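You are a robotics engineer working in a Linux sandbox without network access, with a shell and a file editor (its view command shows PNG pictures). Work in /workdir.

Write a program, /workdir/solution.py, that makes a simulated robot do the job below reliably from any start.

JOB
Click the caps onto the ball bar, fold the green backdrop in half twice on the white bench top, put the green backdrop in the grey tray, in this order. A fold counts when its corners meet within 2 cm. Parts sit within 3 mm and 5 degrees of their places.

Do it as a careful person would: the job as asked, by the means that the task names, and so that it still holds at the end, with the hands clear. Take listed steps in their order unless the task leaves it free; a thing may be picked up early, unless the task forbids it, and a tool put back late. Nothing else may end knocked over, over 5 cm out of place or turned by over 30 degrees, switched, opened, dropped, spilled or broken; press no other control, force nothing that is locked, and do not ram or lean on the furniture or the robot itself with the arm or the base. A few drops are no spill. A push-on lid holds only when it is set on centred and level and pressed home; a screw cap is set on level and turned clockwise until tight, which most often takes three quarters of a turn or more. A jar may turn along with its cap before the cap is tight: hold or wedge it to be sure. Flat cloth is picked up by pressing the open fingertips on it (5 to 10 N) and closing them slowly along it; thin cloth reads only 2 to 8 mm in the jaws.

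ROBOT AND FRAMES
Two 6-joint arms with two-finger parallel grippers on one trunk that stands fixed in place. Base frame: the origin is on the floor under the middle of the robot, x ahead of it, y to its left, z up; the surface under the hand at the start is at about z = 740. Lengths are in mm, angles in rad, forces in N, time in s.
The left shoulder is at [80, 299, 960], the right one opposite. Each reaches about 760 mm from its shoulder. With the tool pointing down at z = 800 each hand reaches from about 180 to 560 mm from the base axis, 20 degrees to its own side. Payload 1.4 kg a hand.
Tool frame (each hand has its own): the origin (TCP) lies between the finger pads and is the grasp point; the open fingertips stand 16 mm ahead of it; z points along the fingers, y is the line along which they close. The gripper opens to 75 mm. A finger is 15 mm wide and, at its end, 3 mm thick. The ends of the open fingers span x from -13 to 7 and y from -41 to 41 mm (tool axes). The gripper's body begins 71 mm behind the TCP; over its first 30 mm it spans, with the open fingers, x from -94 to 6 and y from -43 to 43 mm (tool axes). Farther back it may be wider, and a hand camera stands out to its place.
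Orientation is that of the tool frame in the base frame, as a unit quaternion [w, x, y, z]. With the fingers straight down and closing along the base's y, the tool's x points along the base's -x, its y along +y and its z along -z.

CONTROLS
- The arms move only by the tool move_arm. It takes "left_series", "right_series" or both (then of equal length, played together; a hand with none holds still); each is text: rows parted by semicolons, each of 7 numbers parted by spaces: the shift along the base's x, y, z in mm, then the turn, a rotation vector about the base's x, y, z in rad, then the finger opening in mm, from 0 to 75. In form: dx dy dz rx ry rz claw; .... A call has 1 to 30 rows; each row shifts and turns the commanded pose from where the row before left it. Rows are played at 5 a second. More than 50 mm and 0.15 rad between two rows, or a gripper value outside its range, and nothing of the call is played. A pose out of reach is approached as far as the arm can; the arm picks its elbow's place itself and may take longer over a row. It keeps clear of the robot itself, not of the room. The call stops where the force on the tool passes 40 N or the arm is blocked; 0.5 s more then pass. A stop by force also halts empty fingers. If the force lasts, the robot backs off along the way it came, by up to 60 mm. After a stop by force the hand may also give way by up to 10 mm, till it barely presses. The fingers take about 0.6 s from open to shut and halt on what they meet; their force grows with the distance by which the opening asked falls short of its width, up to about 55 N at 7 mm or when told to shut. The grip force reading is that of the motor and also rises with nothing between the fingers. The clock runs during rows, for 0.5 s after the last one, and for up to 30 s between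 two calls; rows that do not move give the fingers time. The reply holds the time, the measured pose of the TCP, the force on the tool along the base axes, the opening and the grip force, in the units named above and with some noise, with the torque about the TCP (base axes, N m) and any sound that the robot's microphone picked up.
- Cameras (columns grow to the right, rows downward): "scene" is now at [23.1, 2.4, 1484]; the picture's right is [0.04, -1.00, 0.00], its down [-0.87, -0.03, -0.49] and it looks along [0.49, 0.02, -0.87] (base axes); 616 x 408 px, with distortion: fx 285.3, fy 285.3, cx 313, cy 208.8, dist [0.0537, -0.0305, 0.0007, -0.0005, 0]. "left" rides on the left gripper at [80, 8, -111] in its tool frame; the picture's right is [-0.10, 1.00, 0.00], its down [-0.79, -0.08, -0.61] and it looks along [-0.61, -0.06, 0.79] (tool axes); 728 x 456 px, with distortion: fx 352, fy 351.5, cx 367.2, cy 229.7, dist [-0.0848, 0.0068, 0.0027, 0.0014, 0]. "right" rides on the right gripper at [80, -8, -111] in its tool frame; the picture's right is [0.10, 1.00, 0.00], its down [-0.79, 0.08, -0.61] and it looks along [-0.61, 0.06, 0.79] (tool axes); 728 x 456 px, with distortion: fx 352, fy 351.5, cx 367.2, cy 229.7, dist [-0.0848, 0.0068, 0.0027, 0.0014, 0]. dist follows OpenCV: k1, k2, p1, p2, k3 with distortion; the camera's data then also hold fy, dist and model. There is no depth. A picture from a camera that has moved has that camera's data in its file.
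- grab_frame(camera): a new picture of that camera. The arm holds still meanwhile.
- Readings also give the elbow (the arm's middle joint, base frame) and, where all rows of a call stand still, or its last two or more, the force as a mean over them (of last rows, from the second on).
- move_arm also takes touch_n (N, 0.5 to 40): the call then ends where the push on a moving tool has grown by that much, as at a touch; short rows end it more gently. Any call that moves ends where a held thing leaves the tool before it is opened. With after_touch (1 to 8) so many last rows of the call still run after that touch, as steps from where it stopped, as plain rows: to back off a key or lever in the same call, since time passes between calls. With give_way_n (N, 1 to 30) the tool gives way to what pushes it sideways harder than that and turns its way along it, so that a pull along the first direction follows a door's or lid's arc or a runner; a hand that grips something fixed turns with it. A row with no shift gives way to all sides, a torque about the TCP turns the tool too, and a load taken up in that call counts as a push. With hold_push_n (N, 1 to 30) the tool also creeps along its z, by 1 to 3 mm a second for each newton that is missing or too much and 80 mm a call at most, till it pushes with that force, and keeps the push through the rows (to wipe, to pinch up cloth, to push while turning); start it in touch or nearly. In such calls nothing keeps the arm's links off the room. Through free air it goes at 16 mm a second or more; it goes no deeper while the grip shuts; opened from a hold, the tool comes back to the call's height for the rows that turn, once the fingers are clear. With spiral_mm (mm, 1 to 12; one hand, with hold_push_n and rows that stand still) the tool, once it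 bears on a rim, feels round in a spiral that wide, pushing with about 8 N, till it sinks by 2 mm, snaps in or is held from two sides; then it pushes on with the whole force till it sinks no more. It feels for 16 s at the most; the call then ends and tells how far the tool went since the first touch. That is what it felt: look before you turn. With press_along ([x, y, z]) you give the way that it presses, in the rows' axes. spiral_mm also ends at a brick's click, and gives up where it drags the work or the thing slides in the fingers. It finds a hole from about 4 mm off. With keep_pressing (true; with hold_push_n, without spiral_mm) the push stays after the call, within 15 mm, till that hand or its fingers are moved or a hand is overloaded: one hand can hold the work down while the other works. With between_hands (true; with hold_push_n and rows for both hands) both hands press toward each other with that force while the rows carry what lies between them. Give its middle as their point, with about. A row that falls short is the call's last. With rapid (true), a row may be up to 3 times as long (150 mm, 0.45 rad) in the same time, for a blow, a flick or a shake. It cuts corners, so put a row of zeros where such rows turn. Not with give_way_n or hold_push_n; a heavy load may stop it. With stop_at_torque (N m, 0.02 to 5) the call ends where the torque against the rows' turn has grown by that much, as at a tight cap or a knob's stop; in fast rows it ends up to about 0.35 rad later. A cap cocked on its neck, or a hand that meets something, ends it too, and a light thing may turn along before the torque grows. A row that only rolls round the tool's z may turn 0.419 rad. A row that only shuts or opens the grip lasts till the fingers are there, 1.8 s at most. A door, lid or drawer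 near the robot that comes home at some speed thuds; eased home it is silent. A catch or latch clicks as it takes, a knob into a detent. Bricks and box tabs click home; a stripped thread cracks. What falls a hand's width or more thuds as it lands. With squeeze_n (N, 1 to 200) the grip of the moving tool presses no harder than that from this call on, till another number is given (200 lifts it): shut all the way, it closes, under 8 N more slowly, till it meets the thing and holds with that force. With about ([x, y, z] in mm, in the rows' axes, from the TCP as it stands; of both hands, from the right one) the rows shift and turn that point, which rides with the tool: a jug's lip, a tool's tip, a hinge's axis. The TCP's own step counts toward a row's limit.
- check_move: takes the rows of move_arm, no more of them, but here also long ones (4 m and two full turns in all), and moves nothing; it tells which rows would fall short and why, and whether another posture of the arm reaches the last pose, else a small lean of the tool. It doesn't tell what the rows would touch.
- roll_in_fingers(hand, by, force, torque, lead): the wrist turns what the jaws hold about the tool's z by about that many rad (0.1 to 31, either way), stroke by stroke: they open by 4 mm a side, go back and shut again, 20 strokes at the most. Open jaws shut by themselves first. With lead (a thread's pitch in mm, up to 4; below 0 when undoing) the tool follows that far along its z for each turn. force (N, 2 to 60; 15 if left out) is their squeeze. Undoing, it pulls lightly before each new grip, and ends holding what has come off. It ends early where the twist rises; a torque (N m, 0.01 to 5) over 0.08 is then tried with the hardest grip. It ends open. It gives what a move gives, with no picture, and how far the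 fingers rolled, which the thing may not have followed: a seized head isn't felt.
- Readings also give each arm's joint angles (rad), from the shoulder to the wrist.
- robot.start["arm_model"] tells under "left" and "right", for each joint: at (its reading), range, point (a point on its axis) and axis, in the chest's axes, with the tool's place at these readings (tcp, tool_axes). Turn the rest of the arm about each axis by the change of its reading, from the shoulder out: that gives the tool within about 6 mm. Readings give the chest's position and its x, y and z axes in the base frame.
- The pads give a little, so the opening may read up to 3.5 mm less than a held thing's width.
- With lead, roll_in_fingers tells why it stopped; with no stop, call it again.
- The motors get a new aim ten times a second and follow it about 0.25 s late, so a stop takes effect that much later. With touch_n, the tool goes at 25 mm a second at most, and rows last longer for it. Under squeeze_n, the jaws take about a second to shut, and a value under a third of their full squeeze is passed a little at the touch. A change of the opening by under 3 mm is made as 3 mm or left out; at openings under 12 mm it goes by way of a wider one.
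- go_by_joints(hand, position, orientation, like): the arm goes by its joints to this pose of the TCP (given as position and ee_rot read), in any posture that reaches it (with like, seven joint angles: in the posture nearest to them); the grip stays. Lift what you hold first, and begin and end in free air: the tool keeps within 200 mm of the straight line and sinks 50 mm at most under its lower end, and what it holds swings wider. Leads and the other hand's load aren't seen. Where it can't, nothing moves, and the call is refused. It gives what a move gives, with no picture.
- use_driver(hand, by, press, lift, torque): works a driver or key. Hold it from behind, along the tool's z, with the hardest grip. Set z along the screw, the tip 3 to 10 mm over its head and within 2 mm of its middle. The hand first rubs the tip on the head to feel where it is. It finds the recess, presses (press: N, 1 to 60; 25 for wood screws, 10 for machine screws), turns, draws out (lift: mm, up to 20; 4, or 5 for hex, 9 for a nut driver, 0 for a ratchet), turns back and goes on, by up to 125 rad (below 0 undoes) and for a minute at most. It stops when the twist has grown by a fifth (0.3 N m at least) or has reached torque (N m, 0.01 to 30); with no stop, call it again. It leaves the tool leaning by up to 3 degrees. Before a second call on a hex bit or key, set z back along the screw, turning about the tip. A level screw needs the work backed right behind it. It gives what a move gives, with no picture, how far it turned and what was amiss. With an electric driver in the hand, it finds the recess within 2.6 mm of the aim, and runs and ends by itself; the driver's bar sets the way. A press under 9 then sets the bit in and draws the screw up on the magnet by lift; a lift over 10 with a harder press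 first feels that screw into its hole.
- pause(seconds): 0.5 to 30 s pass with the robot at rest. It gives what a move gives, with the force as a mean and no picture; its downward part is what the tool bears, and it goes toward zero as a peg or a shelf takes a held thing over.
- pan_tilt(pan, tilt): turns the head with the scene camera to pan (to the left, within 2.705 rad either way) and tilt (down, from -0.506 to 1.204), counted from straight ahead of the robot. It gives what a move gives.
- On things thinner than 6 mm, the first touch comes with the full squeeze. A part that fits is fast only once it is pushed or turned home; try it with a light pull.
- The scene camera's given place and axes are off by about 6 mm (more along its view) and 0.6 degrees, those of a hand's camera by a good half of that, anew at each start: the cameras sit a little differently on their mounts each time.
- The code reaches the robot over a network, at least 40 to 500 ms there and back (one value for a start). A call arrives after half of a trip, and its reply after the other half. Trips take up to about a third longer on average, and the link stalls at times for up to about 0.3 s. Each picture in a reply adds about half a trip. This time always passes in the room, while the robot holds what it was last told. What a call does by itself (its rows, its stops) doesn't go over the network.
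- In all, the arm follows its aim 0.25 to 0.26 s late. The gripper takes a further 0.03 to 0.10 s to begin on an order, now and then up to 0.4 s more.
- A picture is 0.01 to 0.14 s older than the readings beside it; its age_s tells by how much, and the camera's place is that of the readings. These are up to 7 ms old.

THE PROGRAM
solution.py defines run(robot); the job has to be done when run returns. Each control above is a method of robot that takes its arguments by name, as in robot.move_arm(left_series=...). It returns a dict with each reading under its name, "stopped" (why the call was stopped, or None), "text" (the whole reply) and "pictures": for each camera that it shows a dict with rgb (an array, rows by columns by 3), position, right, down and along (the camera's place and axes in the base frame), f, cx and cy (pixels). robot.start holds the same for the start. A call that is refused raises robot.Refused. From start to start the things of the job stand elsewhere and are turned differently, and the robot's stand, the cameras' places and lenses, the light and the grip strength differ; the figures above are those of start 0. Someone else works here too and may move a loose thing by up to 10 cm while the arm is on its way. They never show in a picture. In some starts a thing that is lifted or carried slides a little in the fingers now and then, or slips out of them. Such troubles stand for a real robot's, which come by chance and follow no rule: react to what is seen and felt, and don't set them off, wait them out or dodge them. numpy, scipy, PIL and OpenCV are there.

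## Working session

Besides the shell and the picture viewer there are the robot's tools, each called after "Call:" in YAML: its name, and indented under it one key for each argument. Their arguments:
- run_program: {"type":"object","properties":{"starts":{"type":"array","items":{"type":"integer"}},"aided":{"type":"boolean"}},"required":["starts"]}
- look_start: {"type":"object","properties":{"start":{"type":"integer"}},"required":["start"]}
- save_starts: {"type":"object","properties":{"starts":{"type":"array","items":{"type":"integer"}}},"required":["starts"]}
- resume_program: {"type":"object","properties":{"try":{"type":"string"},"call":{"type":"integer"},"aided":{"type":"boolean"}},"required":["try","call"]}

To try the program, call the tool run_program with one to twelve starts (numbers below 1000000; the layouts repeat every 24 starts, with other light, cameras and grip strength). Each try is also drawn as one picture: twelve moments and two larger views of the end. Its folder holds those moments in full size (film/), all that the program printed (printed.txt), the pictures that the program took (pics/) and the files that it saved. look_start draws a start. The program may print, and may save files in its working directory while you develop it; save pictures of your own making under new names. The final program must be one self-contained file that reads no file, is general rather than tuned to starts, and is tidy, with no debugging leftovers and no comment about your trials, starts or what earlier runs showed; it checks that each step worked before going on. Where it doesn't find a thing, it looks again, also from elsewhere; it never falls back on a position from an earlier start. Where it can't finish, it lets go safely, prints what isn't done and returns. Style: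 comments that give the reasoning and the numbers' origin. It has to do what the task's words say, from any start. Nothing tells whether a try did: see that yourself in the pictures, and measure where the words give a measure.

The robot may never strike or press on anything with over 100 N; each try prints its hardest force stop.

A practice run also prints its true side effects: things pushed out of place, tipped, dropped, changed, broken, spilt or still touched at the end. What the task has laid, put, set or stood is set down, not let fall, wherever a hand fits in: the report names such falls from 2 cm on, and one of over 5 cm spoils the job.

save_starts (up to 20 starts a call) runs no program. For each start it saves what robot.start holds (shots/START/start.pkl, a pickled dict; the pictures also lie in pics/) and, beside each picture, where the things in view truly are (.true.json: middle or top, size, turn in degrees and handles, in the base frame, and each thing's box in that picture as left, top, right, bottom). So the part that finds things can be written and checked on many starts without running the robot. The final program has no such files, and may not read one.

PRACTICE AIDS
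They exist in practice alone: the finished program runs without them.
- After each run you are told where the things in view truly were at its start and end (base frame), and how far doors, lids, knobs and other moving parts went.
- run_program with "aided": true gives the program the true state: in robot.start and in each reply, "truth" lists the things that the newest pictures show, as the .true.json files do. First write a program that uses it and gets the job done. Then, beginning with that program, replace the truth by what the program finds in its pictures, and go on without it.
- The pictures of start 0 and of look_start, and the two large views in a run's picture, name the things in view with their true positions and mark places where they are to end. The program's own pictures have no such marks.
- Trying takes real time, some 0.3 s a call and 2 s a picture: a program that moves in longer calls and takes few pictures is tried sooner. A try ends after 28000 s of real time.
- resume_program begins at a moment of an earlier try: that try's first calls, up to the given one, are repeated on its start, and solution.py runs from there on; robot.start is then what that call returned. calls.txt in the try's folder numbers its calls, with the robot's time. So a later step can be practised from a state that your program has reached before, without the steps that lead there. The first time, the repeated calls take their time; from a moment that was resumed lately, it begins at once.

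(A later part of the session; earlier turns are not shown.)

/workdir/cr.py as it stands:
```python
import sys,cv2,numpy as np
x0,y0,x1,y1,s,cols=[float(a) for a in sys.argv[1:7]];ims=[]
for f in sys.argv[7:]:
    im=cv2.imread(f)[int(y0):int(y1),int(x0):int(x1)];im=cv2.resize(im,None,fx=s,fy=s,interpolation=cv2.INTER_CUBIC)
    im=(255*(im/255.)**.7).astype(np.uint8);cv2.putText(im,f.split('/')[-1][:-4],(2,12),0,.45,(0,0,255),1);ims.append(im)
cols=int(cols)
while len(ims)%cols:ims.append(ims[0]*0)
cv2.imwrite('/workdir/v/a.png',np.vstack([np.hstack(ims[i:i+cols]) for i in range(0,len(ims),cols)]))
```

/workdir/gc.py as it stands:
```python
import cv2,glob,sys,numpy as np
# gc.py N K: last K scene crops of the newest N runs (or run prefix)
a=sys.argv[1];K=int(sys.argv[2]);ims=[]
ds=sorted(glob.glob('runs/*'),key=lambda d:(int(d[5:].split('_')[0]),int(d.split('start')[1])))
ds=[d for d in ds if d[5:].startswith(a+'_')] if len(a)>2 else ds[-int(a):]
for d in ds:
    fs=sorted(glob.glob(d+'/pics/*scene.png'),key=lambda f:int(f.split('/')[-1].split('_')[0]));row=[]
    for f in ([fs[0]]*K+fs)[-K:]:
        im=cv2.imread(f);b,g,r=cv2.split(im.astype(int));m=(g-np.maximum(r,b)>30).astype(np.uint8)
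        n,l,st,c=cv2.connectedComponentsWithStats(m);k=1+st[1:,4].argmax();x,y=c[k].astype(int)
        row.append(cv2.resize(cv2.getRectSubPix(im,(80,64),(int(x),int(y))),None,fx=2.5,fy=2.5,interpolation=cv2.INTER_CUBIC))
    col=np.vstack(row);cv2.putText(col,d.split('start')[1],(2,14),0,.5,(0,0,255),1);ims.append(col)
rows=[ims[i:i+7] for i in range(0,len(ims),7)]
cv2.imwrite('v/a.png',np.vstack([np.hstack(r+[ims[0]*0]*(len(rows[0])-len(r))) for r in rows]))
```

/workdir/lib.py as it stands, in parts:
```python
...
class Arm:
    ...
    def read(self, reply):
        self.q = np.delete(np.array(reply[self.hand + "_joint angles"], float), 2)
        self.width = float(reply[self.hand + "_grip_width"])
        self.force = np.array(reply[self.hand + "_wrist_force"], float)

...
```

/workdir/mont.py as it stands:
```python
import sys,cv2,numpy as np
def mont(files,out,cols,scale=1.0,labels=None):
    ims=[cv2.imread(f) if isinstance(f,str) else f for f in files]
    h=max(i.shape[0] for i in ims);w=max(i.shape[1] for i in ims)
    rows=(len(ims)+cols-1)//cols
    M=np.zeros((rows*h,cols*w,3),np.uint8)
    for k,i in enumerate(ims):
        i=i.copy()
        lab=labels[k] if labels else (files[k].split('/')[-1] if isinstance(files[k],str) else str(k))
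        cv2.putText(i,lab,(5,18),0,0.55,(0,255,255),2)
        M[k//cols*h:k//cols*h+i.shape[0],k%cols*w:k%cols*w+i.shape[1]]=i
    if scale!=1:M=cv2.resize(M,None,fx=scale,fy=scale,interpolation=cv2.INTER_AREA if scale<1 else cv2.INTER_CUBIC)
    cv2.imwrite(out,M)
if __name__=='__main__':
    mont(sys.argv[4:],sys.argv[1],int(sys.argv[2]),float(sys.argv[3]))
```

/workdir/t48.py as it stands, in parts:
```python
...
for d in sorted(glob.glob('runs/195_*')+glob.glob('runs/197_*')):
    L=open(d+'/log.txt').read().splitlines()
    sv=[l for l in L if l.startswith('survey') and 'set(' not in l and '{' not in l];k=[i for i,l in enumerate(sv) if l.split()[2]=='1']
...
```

Call:
run_program:
  starts: [3,18,19,9,12,14,16,21,22,8,1,20]
  aided: true

```text
start 3: the program ran to its end; ended at 344 s after 195 calls; force stops 0; side effects: bd cloth is still touched; picture: runs/201_start3/film.png
truly, at the start (base frame, mm): sphere cap middle [516.0, 562.0, 759.0], turned -4.0 degrees; sphere cap middle [274.0, 516.0, 759.0], turned 90.0 degrees; sphere cap middle [376.0, 471.0, 759.0], turned 172.0 degrees; sphere cap middle [659.0, 474.0, 759.0], turned 48.0 degrees; green backdrop middle [440.0, 135.0, 741.0], its own corners [[278.0, 316.0, 741.0], [296.0, -63.0, 741.0], [604.0, -47.0, 741.0], [582.0, 331.0, 742.0]], 98% lying open; white bench top top [548.0, -195.0, 740.0], turned -90.0 degrees; tray top [536.0, -239.0, 744.0], turned -91.0 degrees; ball bar middle [433.0, 390.0, 771.0], turned -90.0 degrees; grey tray middle [536.0, -239.0, 752.0], turned -91.0 degrees
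truly, at the end (base frame, mm): sphere cap middle [516.0, 562.0, 759.0], turned -4.0 degrees; sphere cap middle [274.0, 516.0, 759.0], turned 90.0 degrees; sphere cap middle [376.0, 471.0, 759.0], turned 172.0 degrees; sphere cap middle [659.0, 474.0, 759.0], turned 48.0 degrees; green backdrop middle [526.0, -268.0, 773.0], its own corners [[606.0, -190.0, 745.0], [618.0, -234.0, 751.0], [611.0, -200.0, 749.0], [607.0, -200.0, 747.0]], 19% lying open; white bench top top [548.0, -195.0, 740.0], turned -90.0 degrees; tray top [541.0, -225.0, 744.0], turned -91.0 degrees; grey tray middle [541.0, -225.0, 752.0], turned -91.0 degrees; hexagon post middle [517.0, -446.0, 776.0], turned -90.0 degrees; hexagon post middle [575.0, -446.0, 776.0], turned -90.0 degrees; hexagon post middle [459.0, -446.0, 776.0], turned -90.0 degrees; post holder middle [488.0, -475.0, 747.0], turned -90.0 degrees; hexagon post middle [517.0, -504.0, 776.0], turned -90.0 degrees; hexagon post middle [575.0, -504.0, 776.0], turned -90.0 degrees; hexagon post middle [459.0, -504.0, 776.0], turned -90.0 degrees; hexagon post middle [401.0, -504.0, 776.0], turned -90.0 degrees

start 18: the program ran to its end; ended at 348 s after 218 calls; force stops 0; side effects: none; picture: runs/201_start18/film.png
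truly, at the start (base frame, mm): sphere cap middle [361.0, 476.0, 759.0], turned -163.0 degrees; sphere cap middle [566.0, 517.0, 759.0], turned -25.0 degrees; sphere cap middle [460.0, 465.0, 759.0], turned -28.0 degrees; sphere cap middle [412.0, 550.0, 759.0], turned -141.0 degrees; green backdrop middle [544.0, 105.0, 741.0], its own corners [[374.0, 279.0, 741.0], [409.0, -99.0, 741.0], [715.0, -69.0, 741.0], [677.0, 307.0, 742.0]], 99% lying open; white bench top top [598.0, -195.0, 740.0], turned -90.0 degrees; tray top [554.0, -236.0, 744.0], turned -95.0 degrees; ball bar middle [483.0, 390.0, 771.0], turned -90.0 degrees
truly, at the end (base frame, mm): sphere cap middle [361.0, 476.0, 759.0], turned -163.0 degrees; sphere cap middle [566.0, 517.0, 759.0], turned -25.0 degrees; sphere cap middle [460.0, 465.0, 759.0], turned -28.0 degrees; sphere cap middle [412.0, 550.0, 759.0], turned -141.0 degrees; green backdrop middle [444.0, 5.0, 749.0], its own corners [[536.0, 65.0, 741.0], [531.0, 54.0, 757.0], [534.0, 64.0, 746.0], [536.0, 60.0, 743.0]], 20% lying open; white bench top top [598.0, -195.0, 740.0], turned -90.0 degrees; tray top [554.0, -236.0, 744.0], turned -95.0 degrees; hexagon post middle [451.0, -446.0, 776.0], turned -90.0 degrees; ball bar middle [483.0, 390.0, 771.0], turned -90.0 degrees; hexagon post middle [509.0, -446.0, 776.0], turned -90.0 degrees; hexagon post middle [451.0, -504.0, 776.0], turned -90.0 degrees; grey tray middle [554.0, -236.0, 752.0], turned -95.0 degrees; hexagon post middle [567.0, -446.0, 776.0], turned -90.0 degrees; hexagon post middle [509.0, -504.0, 776.0], turned -90.0 degrees

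start 19: the program ran to its end; ended at 357 s after 221 calls; force stops 0; side effects: bd cloth is still touched; picture: runs/201_start19/film.png
truly, at the start (base frame, mm): sphere cap middle [404.0, 438.0, 759.0], turned 81.0 degrees; sphere cap middle [676.0, 289.0, 759.0], turned -82.0 degrees; sphere cap middle [561.0, 446.0, 759.0], turned 6.0 degrees; sphere cap middle [535.0, 361.0, 759.0], turned -132.0 degrees; green backdrop middle [486.0, 23.0, 741.0], its own corners [[292.0, 169.0, 741.0], [384.0, -199.0, 741.0], [682.0, -123.0, 741.0], [587.0, 243.0, 742.0]], 99% lying open; white bench top top [548.0, -295.0, 740.0], turned -90.0 degrees; tray top [502.0, -354.0, 744.0], turned -78.0 degrees; ball bar middle [433.0, 290.0, 771.0], turned -90.0 degrees
truly, at the end (base frame, mm): sphere cap middle [404.0, 438.0, 759.0], turned 81.0 degrees; sphere cap middle [676.0, 289.0, 759.0], turned -82.0 degrees; sphere cap middle [561.0, 446.0, 759.0], turned 6.0 degrees; sphere cap middle [535.0, 361.0, 759.0], turned -132.0 degrees; green backdrop middle [494.0, -387.0, 773.0], its own corners [[579.0, -321.0, 745.0], [583.0, -337.0, 753.0], [581.0, -320.0, 750.0], [579.0, -326.0, 747.0]], 18% lying open; white bench top top [548.0, -295.0, 740.0], turned -90.0 degrees; tray top [458.0, -342.0, 744.0], turned -74.0 degrees; grey tray middle [458.0, -342.0, 752.0], turned -74.0 degrees; hexagon post middle [517.0, -546.0, 776.0], turned -90.0 degrees; hexagon post middle [575.0, -546.0, 776.0], turned -90.0 degrees; post holder middle [488.0, -575.0, 747.0], turned -90.0 degrees; hexagon post middle [517.0, -604.0, 776.0], turned -90.0 degrees; hexagon post middle [575.0, -604.0, 776.0], turned -90.0 degrees; short cage bar middle [426.0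, -712.0, 748.0], turned -90.0 degrees; cage base plate middle [528.0, -780.0, 747.0], turned -90.0 degrees; ball bar middle [433.0, 290.0, 771.0], turned -90.0 degrees

start 9: the program ran to its end; ended at 373 s after 223 calls; force stops 0; side effects: none; picture: runs/201_start9/film.png
truly, at the start (base frame, mm): sphere cap middle [479.0, 461.0, 759.0], turned -106.0 degrees; sphere cap middle [410.0, 474.0, 759.0], turned -73.0 degrees; sphere cap middle [641.0, 430.0, 759.0], turned 80.0 degrees; sphere cap middle [327.0, 423.0, 759.0], turned 62.0 degrees; green backdrop middle [524.0, 84.0, 741.0], its own corners [[344.0, 247.0, 741.0], [402.0, -128.0, 741.0], [706.0, -79.0, 741.0], [645.0, 294.0, 742.0]], 99% lying open; white bench top top [548.0, -245.0, 740.0], turned -90.0 degrees; tray top [513.0, -323.0, 744.0], turned -87.0 degrees; ball bar middle [433.0, 340.0, 771.0], turned -90.0 degrees
truly, at the end (base frame, mm): sphere cap middle [479.0, 461.0, 759.0], turned -106.0 degrees; sphere cap middle [410.0, 474.0, 759.0], turned -73.0 degrees; sphere cap middle [641.0, 430.0, 759.0], turned 80.0 degrees; sphere cap middle [327.0, 423.0, 759.0], turned 62.0 degrees; green backdrop middle [515.0, -320.0, 750.0], its own corners [[599.0, -233.0, 745.0], [594.0, -245.0, 759.0], [589.0, -233.0, 748.0], [599.0, -247.0, 748.0]], 24% lying open; white bench top top [548.0, -245.0, 740.0], turned -90.0 degrees; tray top [513.0, -323.0, 744.0], turned -87.0 degrees; ball bar middle [433.0, 340.0, 771.0], turned -90.0 degrees; grey tray middle [513.0, -323.0, 752.0], turned -87.0 degrees; hexagon post middle [401.0, -496.0, 776.0], turned -90.0 degrees; hexagon post middle [459.0, -496.0, 776.0], turned -90.0 degrees; hexagon post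 middle [517.0, -496.0, 776.0], turned -90.0 degrees

start 12: the program ran to its end; ended at 376 s after 197 calls; force stops 0; side effects: bd cloth is still touched; picture: runs/201_start12/film.png
truly, at the start (base frame, mm): sphere cap middle [311.0, 491.0, 759.0], turned -34.0 degrees; sphere cap middle [412.0, 504.0, 759.0], turned -173.0 degrees; sphere cap middle [715.0, 315.0, 759.0], turned 50.0 degrees; sphere cap middle [403.0, 431.0, 759.0], turned -46.0 degrees; green backdrop middle [441.0, 65.0, 741.0], its own corners [[277.0, 244.0, 741.0], [300.0, -135.0, 741.0], [607.0, -114.0, 741.0], [581.0, 263.0, 742.0]], 99% lying open; white bench top top [548.0, -245.0, 740.0], turned -90.0 degrees; tray top [549.0, -313.0, 744.0], turned -99.0 degrees; ball bar middle [433.0, 340.0, 771.0], turned -90.0 degrees
truly, at the end (base frame, mm): sphere cap middle [311.0, 491.0, 759.0], turned -34.0 degrees; sphere cap middle [412.0, 504.0, 759.0], turned -173.0 degrees; sphere cap middle [715.0, 315.0, 759.0], turned 50.0 degrees; sphere cap middle [403.0, 431.0, 759.0], turned -46.0 degrees; green backdrop middle [532.0, -340.0, 775.0], its own corners [[633.0, -305.0, 745.0], [633.0, -321.0, 752.0], [635.0, -306.0, 749.0], [631.0, -308.0, 747.0]], 18% lying open; white bench top top [548.0, -245.0, 740.0], turned -90.0 degrees; tray top [555.0, -299.0, 744.0], turned -99.0 degrees; grey tray middle [555.0, -299.0, 752.0], turned -99.0 degrees; hexagon post middle [575.0, -496.0, 776.0], turned -90.0 degrees; hexagon post middle [517.0, -496.0, 776.0], turned -90.0 degrees; hexagon post middle [459.0, -496.0, 776.0], turned -90.0 degrees; post holder middle [488.0, -525.0, 747.0], turned -90.0 degrees; hexagon post middle [575.0, -554.0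, 776.0], turned -90.0 degrees; hexagon post middle [517.0, -554.0, 776.0], turned -90.0 degrees; hexagon post middle [459.0, -554.0, 776.0], turned -90.0 degrees; hexagon post middle [401.0, -554.0, 776.0], turned -90.0 degrees

start 14: the program ran to its end; ended at 326 s after 202 calls; force stops 0; side effects: none; picture: runs/201_start14/film.png
truly, at the start (base frame, mm): sphere cap middle [348.0, 418.0, 759.0], turned 40.0 degrees; sphere cap middle [507.0, 416.0, 759.0], turned -142.0 degrees; sphere cap middle [647.0, 445.0, 759.0], turned -14.0 degrees; sphere cap middle [434.0, 502.0, 759.0], turned 154.0 degrees; green backdrop middle [552.0, 63.0, 741.0], its own corners [[372.0, 226.0, 741.0], [430.0, -149.0, 741.0], [734.0, -100.0, 741.0], [673.0, 273.0, 742.0]], 99% lying open; white bench top top [598.0, -245.0, 740.0], turned -90.0 degrees; tray top [507.0, -312.0, 744.0], turned -95.0 degrees; ball bar middle [483.0, 340.0, 771.0], turned -90.0 degrees; grey tray middle [507.0, -312.0, 752.0], turned -95.0 degrees
truly, at the end (base frame, mm): sphere cap middle [348.0, 418.0, 759.0], turned 40.0 degrees; sphere cap middle [507.0, 416.0, 759.0], turned -142.0 degrees; sphere cap middle [647.0, 445.0, 759.0], turned -14.0 degrees; sphere cap middle [434.0, 502.0, 759.0], turned 154.0 degrees; green backdrop middle [500.0, -287.0, 749.0], its own corners [[597.0, -214.0, 745.0], [599.0, -250.0, 754.0], [595.0, -214.0, 750.0], [596.0, -222.0, 747.0]], 26% lying open; white bench top top [598.0, -245.0, 740.0], turned -90.0 degrees; tray top [507.0, -312.0, 744.0], turned -95.0 degrees; ball bar middle [483.0, 340.0, 771.0], turned -90.0 degrees; grey tray middle [507.0, -312.0, 752.0], turned -95.0 degrees; hexagon post middle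 [451.0, -496.0, 776.0], turned -90.0 degrees; hexagon post middle [509.0, -496.0, 776.0], turned -90.0 degrees

start 16: the program ran to its end; ended at 337 s after 205 calls; force stops 0; side effects: none; picture: runs/201_start16/film.png
truly, at the start (base frame, mm): sphere cap middle [461.0, 491.0, 759.0], turned -159.0 degrees; sphere cap middle [387.0, 483.0, 759.0], turned 9.0 degrees; sphere cap middle [443.0, 409.0, 759.0], turned 5.0 degrees; sphere cap middle [593.0, 415.0, 759.0], turned 107.0 degrees; green backdrop middle [504.0, 84.0, 741.0], its own corners [[342.0, 265.0, 741.0], [361.0, -114.0, 741.0], [668.0, -97.0, 741.0], [646.0, 281.0, 742.0]], 99% lying open; white bench top top [598.0, -245.0, 740.0], turned -90.0 degrees; tray top [548.0, -310.0, 744.0], turned -82.0 degrees; ball bar middle [483.0, 340.0, 771.0], turned -90.0 degrees
truly, at the end (base frame, mm): sphere cap middle [461.0, 491.0, 759.0], turned -159.0 degrees; sphere cap middle [387.0, 483.0, 759.0], turned 9.0 degrees; sphere cap middle [443.0, 409.0, 759.0], turned 5.0 degrees; sphere cap middle [593.0, 415.0, 759.0], turned 107.0 degrees; green backdrop middle [553.0, -305.0, 749.0], its own corners [[612.0, -221.0, 745.0], [635.0, -241.0, 767.0], [643.0, -224.0, 748.0], [636.0, -229.0, 746.0]], 25% lying open; white bench top top [598.0, -245.0, 740.0], turned -90.0 degrees; tray top [548.0, -310.0, 744.0], turned -82.0 degrees; ball bar middle [483.0, 340.0, 771.0], turned -90.0 degrees; hexagon post middle [451.0, -496.0, 776.0], turned -90.0 degrees; grey tray middle [548.0, -310.0, 752.0], turned -82.0 degrees; hexagon post middle [509.0, -496.0, 776.0], turned -90.0 degrees

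start 21: the program ran to its end; ended at 367 s after 195 calls; force stops 0; side effects: none; picture: runs/201_start21/film.png
truly, at the start (base frame, mm): sphere cap middle [370.0, 455.0, 759.0], turned -120.0 degrees; sphere cap middle [619.0, 414.0, 759.0], turned 10.0 degrees; sphere cap middle [451.0, 467.0, 759.0], turned 89.0 degrees; sphere cap middle [574.0, 498.0, 759.0], turned 10.0 degrees; green backdrop middle [548.0, 82.0, 741.0], its own corners [[397.0, 273.0, 741.0], [393.0, -107.0, 741.0], [701.0, -109.0, 741.0], [702.0, 269.0, 742.0]], 99% lying open; white bench top top [598.0, -245.0, 740.0], turned -90.0 degrees; tray top [559.0, -289.0, 744.0], turned -78.0 degrees; ball bar middle [483.0, 340.0, 771.0], turned -90.0 degrees; red reject bin middle [60.0, 711.0, 1010.0], turned 0.0 degrees
truly, at the end (base frame, mm): sphere cap middle [370.0, 455.0, 759.0], turned -120.0 degrees; sphere cap middle [619.0, 414.0, 759.0], turned 10.0 degrees; sphere cap middle [451.0, 467.0, 759.0], turned 89.0 degrees; sphere cap middle [574.0, 498.0, 759.0], turned 10.0 degrees; green backdrop middle [553.0, -294.0, 749.0], its own corners [[593.0, -203.0, 745.0], [614.0, -208.0, 766.0], [614.0, -184.0, 753.0], [618.0, -203.0, 745.0]], 26% lying open; white bench top top [598.0, -245.0, 740.0], turned -90.0 degrees; tray top [559.0, -289.0, 744.0], turned -78.0 degrees; ball bar middle [483.0, 340.0, 771.0], turned -90.0 degrees; hexagon post middle [451.0, -496.0, 776.0], turned -90.0 degrees; grey tray middle [559.0, -289.0, 752.0], turned -78.0 degrees; hexagon post middle [509.0, -496.0, 776.0], turned -90.0 degrees

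start 22: the program ran to its end; ended at 374 s after 199 calls; force stops 0; side effects: none; picture: runs/201_start22/film.png
truly, at the start (base frame, mm): sphere cap middle [537.0, 354.0, 759.0], turned -4.0 degrees; sphere cap middle [519.0, 467.0, 759.0], turned 0.0 degrees; sphere cap middle [398.0, 358.0, 759.0], turned -22.0 degrees; sphere cap middle [747.0, 352.0, 759.0], turned 144.0 degrees; green backdrop middle [540.0, 39.0, 741.0], its own corners [[379.0, 221.0, 741.0], [396.0, -159.0, 741.0], [703.0, -143.0, 741.0], [683.0, 235.0, 742.0]], 99% lying open; white bench top top [598.0, -295.0, 740.0], turned -90.0 degrees; tray top [598.0, -346.0, 744.0], turned -97.0 degrees; ball bar middle [483.0, 290.0, 771.0], turned -90.0 degrees
truly, at the end (base frame, mm): sphere cap middle [537.0, 354.0, 759.0], turned -4.0 degrees; sphere cap middle [519.0, 467.0, 759.0], turned 0.0 degrees; sphere cap middle [398.0, 358.0, 759.0], turned -22.0 degrees; sphere cap middle [747.0, 352.0, 759.0], turned 144.0 degrees; green backdrop middle [537.0, -327.0, 750.0], its own corners [[633.0, -254.0, 745.0], [631.0, -278.0, 757.0], [632.0, -263.0, 750.0], [632.0, -257.0, 747.0]], 24% lying open; white bench top top [598.0, -295.0, 740.0], turned -90.0 degrees; tray top [606.0, -332.0, 744.0], turned -98.0 degrees; ball bar middle [483.0, 290.0, 771.0], turned -90.0 degrees

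start 8: the program ran to its end; ended at 364 s after 184 calls; force stops 0; side effects: none; picture: runs/201_start8/film.png
truly, at the start (base frame, mm): sphere cap middle [396.0, 356.0, 759.0], turned -61.0 degrees; sphere cap middle [517.0, 349.0, 759.0], turned 155.0 degrees; sphere cap middle [564.0, 278.0, 759.0], turned 156.0 degrees; sphere cap middle [723.0, 272.0, 759.0], turned 1.0 degrees; green backdrop middle [544.0, -51.0, 741.0], its own corners [[375.0, 124.0, 741.0], [408.0, -254.0, 741.0], [714.0, -226.0, 741.0], [679.0, 150.0, 742.0]], 99% lying open; white bench top top [648.0, -395.0, 740.0], turned -90.0 degrees; tray top [537.0, -461.0, 744.0], turned -85.0 degrees; ball bar middle [533.0, 190.0, 771.0], turned -90.0 degrees
truly, at the end (base frame, mm): sphere cap middle [396.0, 356.0, 759.0], turned -61.0 degrees; sphere cap middle [517.0, 349.0, 759.0], turned 155.0 degrees; sphere cap middle [564.0, 278.0, 759.0], turned 156.0 degrees; sphere cap middle [723.0, 272.0, 759.0], turned 1.0 degrees; green backdrop middle [536.0, -448.0, 749.0], its own corners [[615.0, -360.0, 745.0], [612.0, -369.0, 753.0], [614.0, -358.0, 750.0], [616.0, -365.0, 747.0]], 25% lying open; white bench top top [648.0, -395.0, 740.0], turned -90.0 degrees; tray top [537.0, -461.0, 744.0], turned -85.0 degrees; ball bar middle [533.0, 190.0, 771.0], turned -90.0 degrees; red reject bin middle [110.0, 561.0, 1010.0], turned 0.0 degrees

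start 1: the program ran to its end; ended at 353 s after 185 calls; force stops 0; side effects: none; picture: runs/201_start1/film.png
truly, at the start (base frame, mm): sphere cap middle [388.0, 440.0, 759.0], turned -104.0 degrees; sphere cap middle [473.0, 442.0, 759.0], turned -176.0 degrees; sphere cap middle [641.0, 232.0, 759.0], turned 90.0 degrees; sphere cap middle [644.0, 425.0, 759.0], turned -149.0 degrees; green backdrop middle [479.0, 13.0, 741.0], its own corners [[302.0, 180.0, 741.0], [352.0, -196.0, 741.0], [657.0, -154.0, 741.0], [604.0, 221.0, 742.0]], 99% lying open; white bench top top [548.0, -295.0, 740.0], turned -90.0 degrees; tray top [464.0, -370.0, 744.0], turned -88.0 degrees; ball bar middle [433.0, 290.0, 771.0], turned -90.0 degrees; grey tray middle [464.0, -370.0, 752.0], turned -88.0 degrees
truly, at the end (base frame, mm): sphere cap middle [388.0, 440.0, 759.0], turned -104.0 degrees; sphere cap middle [473.0, 442.0, 759.0], turned -176.0 degrees; sphere cap middle [641.0, 232.0, 759.0], turned 90.0 degrees; sphere cap middle [644.0, 425.0, 759.0], turned -149.0 degrees; green backdrop middle [461.0, -356.0, 749.0], its own corners [[541.0, -269.0, 745.0], [543.0, -281.0, 755.0], [540.0, -267.0, 751.0], [541.0, -273.0, 747.0]], 25% lying open; white bench top top [548.0, -295.0, 740.0], turned -90.0 degrees; tray top [464.0, -370.0, 744.0], turned -88.0 degrees; ball bar middle [433.0, 290.0, 771.0], turned -90.0 degrees; grey tray middle [464.0, -370.0, 752.0], turned -88.0 degrees

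start 20: the program ran to its end; ended at 314 s after 196 calls; force stops 0; side effects: none; picture: runs/201_start20/film.png
truly, at the start (base frame, mm): sphere cap middle [320.0, 382.0, 759.0], turned -110.0 degrees; sphere cap middle [403.0, 364.0, 759.0], turned -147.0 degrees; sphere cap middle [569.0, 369.0, 759.0], turned 33.0 degrees; sphere cap middle [496.0, 410.0, 759.0], turned -72.0 degrees; green backdrop middle [529.0, 22.0, 741.0], its own corners [[353.0, 189.0, 741.0], [402.0, -187.0, 741.0], [707.0, -145.0, 741.0], [654.0, 229.0, 742.0]], 99% lying open; white bench top top [548.0, -295.0, 740.0], turned -90.0 degrees; tray top [511.0, -373.0, 744.0], turned -92.0 degrees; ball bar middle [433.0, 290.0, 771.0], turned -90.0 degrees
truly, at the end (base frame, mm): sphere cap middle [320.0, 382.0, 759.0], turned -110.0 degrees; sphere cap middle [403.0, 364.0, 759.0], turned -147.0 degrees; sphere cap middle [569.0, 369.0, 759.0], turned 33.0 degrees; sphere cap middle [496.0, 410.0, 759.0], turned -72.0 degrees; green backdrop middle [480.0, -364.0, 749.0], its own corners [[570.0, -290.0, 745.0], [567.0, -299.0, 760.0], [570.0, -287.0, 750.0], [569.0, -295.0, 747.0]], 25% lying open; white bench top top [548.0, -295.0, 740.0], turned -90.0 degrees; tray top [511.0, -373.0, 744.0], turned -92.0 degrees; ball bar middle [433.0, 290.0, 771.0], turned -90.0 degrees; grey tray middle [511.0, -373.0, 752.0], turned -92.0 degrees
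```

```bash
cd /workdir; cat > sum.py <<'E'
import sys,glob,re,ast
# sum.py RUN: one line per start: fold 1, hook width, bench, tray, troubles
for d in sorted(glob.glob(f'runs/{sys.argv[1]}_*'),key=lambda d:int(d.split('start')[1])):
    L=open(d+'/log.txt').read().splitlines();o=[];bite='';nb=0;mid=0
    for i,l in enumerate(L):
        l=l.strip()
        if l.startswith('VARIANT'):o.append(','.join(f'{v}' for v in eval(l[8:]).values())[:30])
        if l.startswith('bite'):bite=l.split()[1][:4];nb+=1
        if l.startswith('middle'):mid+=1
        if l.startswith('hooked'):
            o.append(f'F1x{mid}'+''.join(re.findall(r'\] (\[[^\[\]]*\]) (\[[^\[\]]*\])',L[[j for j in range(i) if L[j].strip().startswith('true')][-1]])[0]).replace(' ','')+' '+re.search(r'L\d+',l)[0]+f' b{bite}x{nb}'+re.search(r' w[\d.]+',l)[0]);nb=0
        if l.startswith('slung'):o.append(f'b{bite} '+re.search(r'w[\d.]+',l)[0])
        if l.startswith('true0') and 'MAX' in l:o.append(re.search(r'\[(\[.*\])\] MAX',l)[1].replace(' ','').replace('],[',' ')[1:-1]+'='+re.search(r'MAX (\d+)',l)[1]+'/'+str(int(float(l.split()[-1]))-740))
        if re.match('STOPPED|EXC|FAILED|TIGHT|REPLY',l) and 'snap' not in l:o.append(l[:70])
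    q=[]
    for x in o:
        if q and q[-1][0]==x:q[-1][1]+=1
        else:q.append([x,1])
    print(d.split('start')[1]+':',' | '.join(x+(f' x{n}' if n>1 else '') for x,n in q)[:420])
E
python3 sum.py 201; python3 gc.py 201 2
```

```text
1: 35.0,41.5,8.5 | F1x2[1,-3,2][1,3,1] L0 b42.1x2 w2.9 | 1,-12,10 -1,2,6 0,-3,2=15/31 | b51.5 w6.1 | 2,-12,10 -1,2,6 0,-4,2=15/34
3: 35.0,40.5,9.5 | F1x2[1,-3,2][1,1,1] L12 b40.5x2 w4.0 | -4,-2,7 -1,7,4 1,-4,2=11/22 | b53.2 w8.7 | 4,-29,8 4,-11,5 0,-10,2=30/36 | b53.1 w8.4 | EXC IndexError('list index out of range') ['run:fold_and_stow(rig,set(
8: 52.0,40.5,9.5 | TIGHT 24.771796261726138 [7, -41, 9, -41, -91, -112, -16, -53, -17, -5 | TIGHT 43.40345557571436 [-25, -9, -16, 7, -33, -67, -34, -15, -17, 5,  | F1x2[2,-3,2][2,3,1] L0 b40.2x2 w5.7 | -6,1,8 -2,7,6 1,-3,2=11/21 | b52.7 w8.9 | -3,-9,8 -1,2,5 1,-5,2=12/32
9: 52.0,41.5,8.5 | F1x2[0,-5,3][-16,-1,3] L0 b40.5x5 w3.7 | -7,3,14 -12,9,3 0,-5,2=18/20 | b52.3 w7.0 | -5,-12,14 -10,0,3 0,-14,3=19/39
12: 35.0,40.5,9.5 | F1x2[-1,-2,2][2,2,1] L0 b40.7x1 w5.9 | 2,-3,8 2,0,4 -1,-3,2=8/17 | b52.4 w8.4 | 0,-14,9 3,-1,4 -2,-3,2=16/38 | b52.0 w7.4 | EXC IndexError('list index out of range') ['run:fold_and_stow(rig,set(
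14: 52.0,40.5,9.5 | F1x2[0,-4,2][-1,3,2] L4 b40.5x2 w4.1 | -5,-2,9 -6,12,5 0,-4,2=17/35 | b53.0 w8.4 | 2,-36,9 -2,0,5 -1,-8,2=37/35
16: 35.0,41.5,8.5 | F1x2[25,-7,1][24,-1,0] L0 b41.4x1 w6.1 | F1x2[24,-9,1][29,11,0] L0 b42.2x3 w3.4 | 23,-10,22 31,1,2 24,-8,1=33/23 | b50.5 w9.8 | 23,-20,22 31,-3,3 24,-8,1=37/33
18: 52.0,40.5,9.5 | F1x2[1,-4,2][0,2,2] L12 b39.9x1 w3.8 | -6,-4,15 -4,1,4 0,-3,2=16/17 | b51.3 w4.2 | -4,-9,15 -4,-1,4 1,-4,2=17/27 | b50.6 w7.5 | REPLY 336.6 ['right hand out of reach, approached as far as the arm ca | STOPPED a pose was out of reach | -5,-11,16 -2,-1,5 0,-5,2=20/53 | EXC Failure('the backdrop is rumpled') ['run:fold_and_stow(rig,set())'
19: 35.0,41.5,8.5 | F1x3[0,-2,2][1,1,1] L0 b41.2x3 w2.9 | -1,1,9 -2,12,5 0,-4,2=16/22 | b51.6 w8.6 | 0,-1,8 0,9,4 0,-6,2=15/31 | 1,-1,8 0,9,4 1,-6,2=15/31 | b53.6 w8.9 | EXC IndexError('list index out of range') ['run:fold_and_stow(rig,set(
20: 52.0,41.5,8.5 | F1x2[0,-4,2][0,2,2] L0 b41.1x1 w2.9 | -2,-5,15 -1,9,5 0,-3,2=17/24 | b53.4 w8.4 | -3,-9,15 0,3,5 -1,-5,2=17/33
21: 52.0,41.5,8.5 | F1x2[24,-8,1][26,-2,0] L8 b41.7x1 w3.0 | 15,-7,22 26,11,10 24,-8,1=29/34 | b51.9 w6.1 | REPLY 357.7 ["right hand out of reach, approached as far as the arm ca | STOPPED a pose was out of reach | 21,-5,21 21,19,8 25,0,0=30/33
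22: 35.0,40.5,9.5 | F1x2[1,-4,2][0,2,2] L0 b40.1x2 w3.8 | 3,-11,12 2,-2,5 1,-4,2=16/16 | b51.5 w8.0 | -7,-22,12 -2,-8,5 -1,-3,2=26/43 | b51.8 w3.8 | -2,-24,12 -1,-9,5 -1,-3,2=26/42
```

```bash
cd /workdir; for s in 16 21 9 1; do grep -hE "pinch plan|strip plan|span|middle" runs/201_start$s/log.txt | cut -c1-130 | tail -5; done; for s in 14 3 22 9 1 20; do echo == $s; grep -hE "slung|  up" runs/201_start$s/log.txt | head -2| cut -c1-130; done
```

```text
  pinch plan [499.9  82.5   3.2] [499.9  82.5   3.2] [10.   9.   7.9] [10.   9.   7.9]
  middle [0.1 0.2]
  middle [0.4 0.6]
  strip plan [378.   82.6  -8. ] [10. 10. 10. 10.] 300 [35, 35]
  span359 [[599, 249], [545, -135]] [16, -6, 7] [12, 0, 5] top 921.0
  pinch plan [526.2  79.    0.1] [526.2  79.    0.1] [10.   9.   7.9] [3.8 9.  7.9]
  middle [-0.4  0.7]
  middle [-1.1 -1.3]
  strip plan [366.   88.8 -12. ] [ 9.6 10.   7.9 10. ] 300 [35, 35]
  span357 [[604, 242], [524, -137]] [10, -7, 7] [7, 0, 5] top 922.0
  pinch plan [494.8  81.8   9.9] [494.8  81.8   9.9] [10.   9.   7.9] [-0.8  5.9  7.9]
  middle [-0.3 -2.3]
  middle [-0.9 -0.8]
  strip plan [366.   62.4   0. ] [10. 10. 10. 10.] 300 [35, 35]
  span355 [[563, 252], [537, -130]] [15, -6, 6] [14, -2, 9] top 920.0
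  pinch plan [475.5  10.1   7.9] [475.5  10.1   7.9] [10.   9.   7.9] [10.   9.   7.9]
  middle [-0.7 -0.6]
  middle [ 0.6 -0.7]
  strip plan [330.   10.7   0. ] [10. 10. 10. 10.] 300 [35, 35]
  span355 [[524, 206], [521, -180]] [20, -4, 6] [12, 1, 5] top 920.0
== 14
  slung w8.4 [555, 49, 741] [[-4, -3, 9], [-7, 12, 5], [0, -3, 2]] MAX 16 top 774.0
  up [17, 24, 22, 16, 10, 5, 2, 4] [586, -10, 741] [[1, -20, 8], [-5, 10, 5], [-1, -3, 2]] MAX 30 top 861.0
== 3
  slung w8.7 [505, 141, 741] [[-3, -3, 7], [-2, 7, 5], [1, -4, 2]] MAX 11 top 774.0
  up [25, 26, 26, 24, 18, 12, 5, 5] [556, 59, 741] [[2, -20, 6], [4, -4, 5], [0, -6, 2]] MAX 20 top 856.0
== 22
  slung w8.0 [521, 73, 741] [[2, -13, 12], [2, -2, 6], [0, -3, 2]] MAX 17 top 772.0
  up [14, 22, 20, 19, 14, 8, 3, 3] [594, -16, 741] [[-2, -9, 11], [0, 0, 4], [-1, -2, 2]] MAX 14 top 858.0
== 9
  slung w7.0 [547, 43, 741] [[-6, -5, 15], [-14, 7, 3], [1, -6, 2]] MAX 19 top 772.0
  up [13, 21, 19, 14, 9, 6, 6, 6] [579, -31, 741] [[-6, -3, 12], [-13, 8, 3], [0, -6, 2]] MAX 19 top 852.0
== 1
  slung w6.1 [520, 45, 741] [[1, -12, 10], [-1, 2, 6], [1, -3, 2]] MAX 15 top 770.0
  up [7, 13, 7, 5, 5, 5, 5, 5] [533, -21, 741] [[0, -11, 9], [-1, 2, 6], [0, -4, 2]] MAX 14 top 839.0
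== 20
  slung w8.4 [517, 47, 741] [[-2, -5, 15], [-2, 9, 6], [1, -3, 2]] MAX 16 top 774.0
  up [10, 17, 9, 6, 3, 3, 3, 4] [554, -25, 741] [[-2, -3, 14], [0, 9, 5], [0, -3, 2]] MAX 15 top 853.0
```

View /workdir/v/a.png

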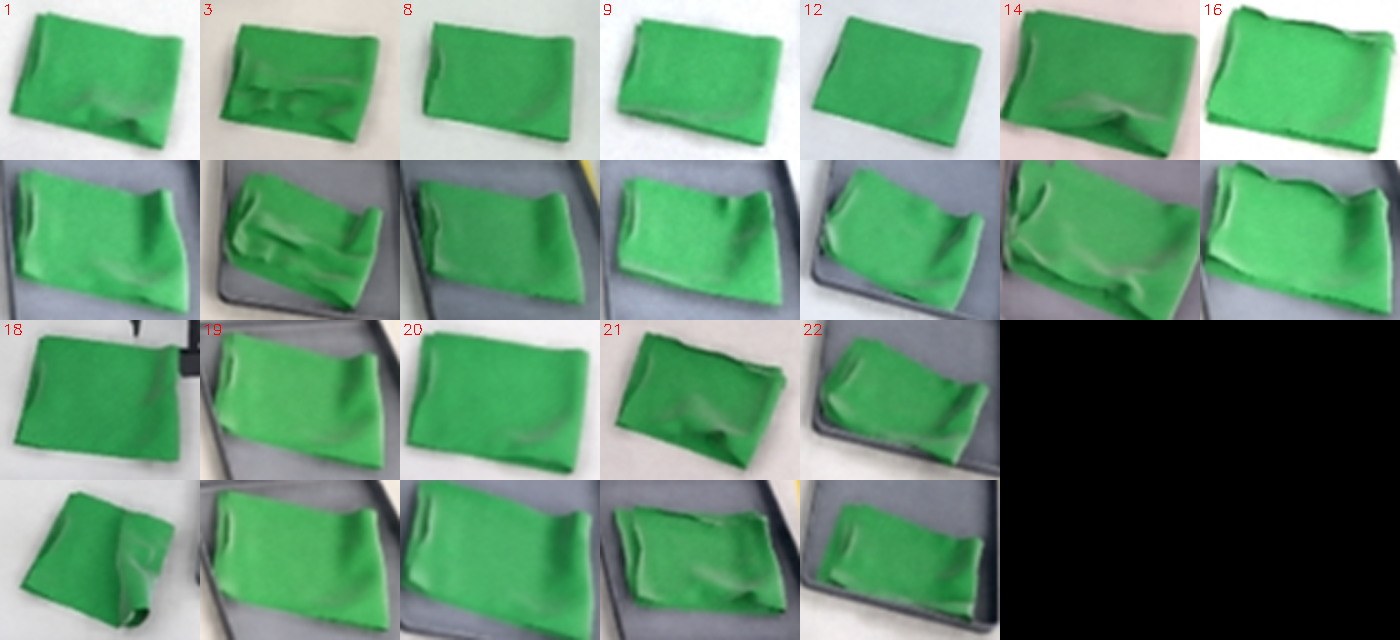

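```bash
cd /workdir && cat > t50.py <<'E'
import glob,re,sys,numpy as np
def cs(l):return np.array(eval(re.search(r'(\[\[.*\]\]) MAX',l)[1]))
R=[]
for d in sorted(sum([glob.glob(f'runs/{r}_*') for r in sys.argv[1:]],[])):
    L=[l.strip() for l in open(d+'/log.txt')]
    ups=[i for i,l in enumerate(L) if l.startswith('up [')]
    if not ups:continue
    i=ups[0];b=[l for l in L[:i] if l.startswith('true0')][-1];a=[l for l in L[i:] if l.startswith('true0')]
    if not a:continue
    lean=eval(re.search(r'up (\[.*?\])',L[i])[1]);B,U,A=cs(b),cs(L[i]),cs(a[0]);w=re.search(r'w([\d.]+)',L[i-1])
    p0=np.array(eval(re.search(r'true0 (\[.*?\])',b)[1]));p1=np.array(eval(re.search(r'\] (\[\d.*?\])',L[i])[1]))
    R.append((max(lean),f"{d[5:]:12s} lean {lean[0]:2d} {lean[1]:2d} {lean[-1]:2d} w{w and w[1]} lag {B[1,1]-B[0,1]:2d} dx {p1[0]-p0[0]:3d} up {(U-B)[:,1]} end {(A-B)[:,1]} x {(A-B)[:,0]}"))
for r in sorted(R):print(r[1])
E
python3 t50.py 192 193 194 195 197 201
```

```text
Traceback (most recent call last):
  File "/workdir/t50.py", line 8, in <module>
    i=ups[0];b=[l for l in L[:i] if l.startswith('true0')][-1];a=[l for l in L[i:] if l.startswith('true0')]
               ~~~~~~~~~~~~~~~~~~~~~~~~~~~~~~~~~~~~~~~~~~~^^^^
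IndexError: list index out of range
```

```bash
cd /workdir && python3 t50.py 195 197 201
```

```text
201_start8   lean  6  9  8 w8.9 lag  6 dx  19 up [-3  0 -1] end [-10  -5  -2] x [3 1 0]
195_start7   lean  6 11  6 w8.0 lag  8 dx  13 up [-2 -1  0] end [-7 -4 -2] x [3 2 0]
195_start6   lean  6 13  6 w10.0 lag 12 dx   6 up [1 0 0] end [ 3  1 -1] x [-3 -3 -1]
197_start9   lean  6 13  6 w8.5 lag 13 dx -13 up [10  6  5] end [2 2 0] x [7 0 5]
201_start1   lean  7 13  5 w6.1 lag 14 dx  14 up [ 1  0 -1] end [ 0  0 -1] x [1 0 0]
195_start11  lean  8 14  4 w8.7 lag 14 dx  11 up [1 0 0] end [-6 -7  0] x [-1  0  0]
197_start19  lean  8 14  7 w7.4 lag 26 dx -12 up [0 3 3] end [ 4  3 10] x [13  0  6]
197_start16  lean  7 15  6 w8.2 lag 20 dx -19 up [-4  0 -1] end [-15 -10  -7] x [ 7 -6  5]
197_start17  lean 11 15  4 w9.9 lag 15 dx  12 up [-2  0  1] end [-7 -2  0] x [-2 -1 -1]
195_start5   lean 10 16  6 w7.0 lag 11 dx   7 up [ 2  1 -1] end [ 7  1 -1] x [1 1 1]
195_start0   lean 11 17  5 w8.5 lag 11 dx   0 up [ 0  0 -1] end [-10 -10  -3] x [3 0 1]
197_start12  lean  6 17  3 w8.7 lag 18 dx  -9 up [-6 -2  0] end [-16  -7  -3] x [ 3 -3  0]
201_start20  lean 10 17  4 w8.4 lag 14 dx  34 up [2 0 0] end [-4 -6 -2] x [-1  1 -1]
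195_start10  lean 10 18  2 w8.5 lag 12 dx  20 up [-5 -5  0] end [-11 -10  -1] x [1 2 0]
197_start14  lean  9 19  4 w7.8 lag 20 dx   4 up [-2 -1 -2] end [-15 -11 -12] x [3 0 2]
201_start12  lean 17 21  3 w8.4 lag  3 dx  59 up [-4  0  1] end [-11  -1   0] x [-2  1 -1]
201_start9   lean 13 21  6 w7.0 lag  6 dx  16 up [-6 -1 -1] end [-15  -9  -9] x [2 2 0]
197_start18  lean 20 22  4 w7.9 lag 20 dx  28 up [-7 -9 -1] end [-17 -18  -3] x [ 2  7 -2]
201_start19  lean 16 22  9 w8.6 lag 11 dx  33 up [ 0 -1  0] end [-2 -3 -2] x [1 2 0]
201_start22  lean 14 22  3 w8.0 lag  9 dx  68 up [2 2 2] end [-11  -6   1] x [-10  -4  -2]
201_start14  lean 17 24  4 w8.4 lag 14 dx  23 up [-18  -2   1] end [-34 -12  -4] x [ 7  4 -1]
201_start3   lean 25 26  5 w8.7 lag  9 dx  45 up [-18 -11  -2] end [-27 -18  -6] x [ 8  5 -1]
195_start2   lean 16 27  6 w4.0 lag 16 dx  17 up [ 2 -1  0] end [-11 -11  -8] x [2 1 1]
201_start16  lean 19 27 10 w9.8 lag 11 dx  34 up [-2 -1  0] end [-10  -4   0] x [0 0 0]
201_start21  lean 18 27  7 w6.1 lag 18 dx   7 up [0 4 3] end [2 8 8] x [ 6 -5  1]
197_start2   lean 21 30  6 w6.3 lag 12 dx  27 up [ 2  1 -1] end [ 6  3 -1] x [-1  0  0]
```

```bash
cd /workdir && cat > t51.py <<'E'
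import glob,os,sys
# scene picture that follows the pinch's hand pictures
for s in sys.argv[2:]:
    ps=sorted(glob.glob(f'runs/{sys.argv[1]}_start{s}/pics/*.png'),key=lambda f:int(os.path.basename(f).split('_')[0]))
    k=[i for i in range(4,len(ps)) if 'scene' in ps[i] and [p.split('_')[-1][0] for p in ps[i-4:i]]==list('lrlr')]
    print(ps[k[-1]],end=' ')
E
python3 cr.py 170 60 490 250 1.5 3 $(python3 t51.py 201 16 21 9 1 8 20)
```

```text
(no output)
```

View /workdir/v/a.png

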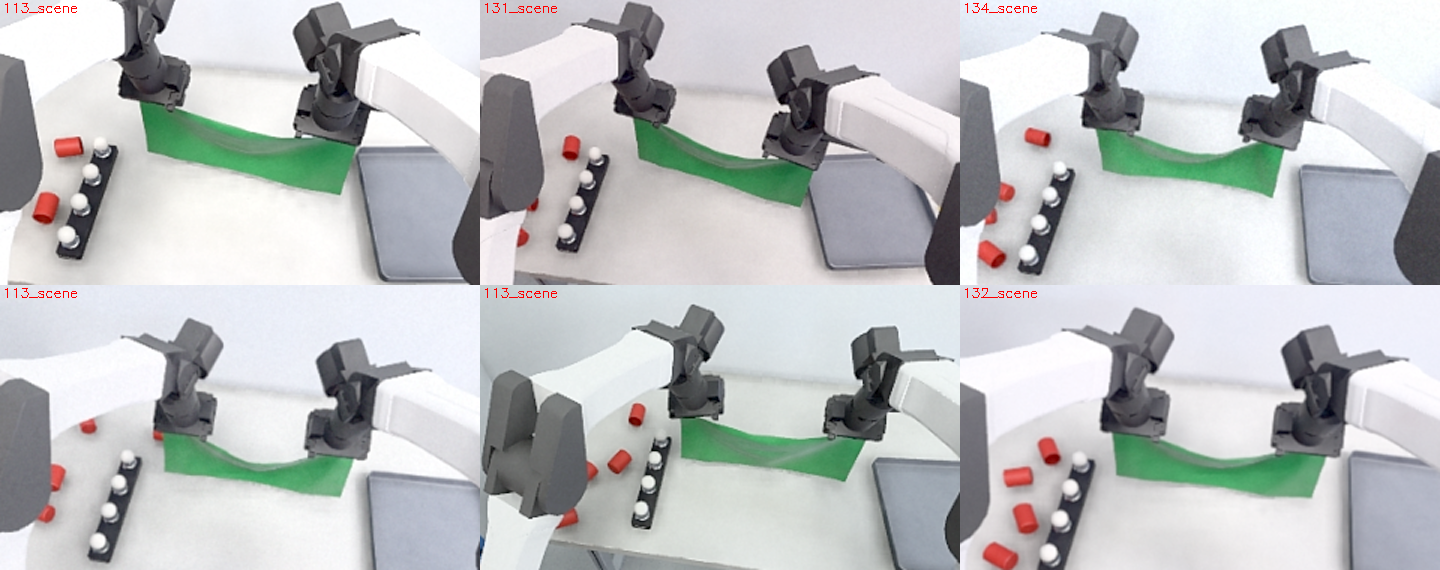

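```bash
cd /workdir && ls runs/201_start9/pics | grep png | sort -n | awk -F_ '$1>120 && $1<175' | tr '\n' ' '; P=runs/201_start9/pics; python3 mont.py v/a.png 3 0.7 $(ls $P/*.png | sort -V | awk -F'pics/' '{split($2,a,"_"); if(a[1]+0>120 && a[1]+0<150)print $0}' | head -9)
```

```text
122_left.png 123_right.png 129_left.png 130_right.png 134_scene.png 145_scene.png 148_right.png 155_right.png 162_right.png 170_right.png 
```

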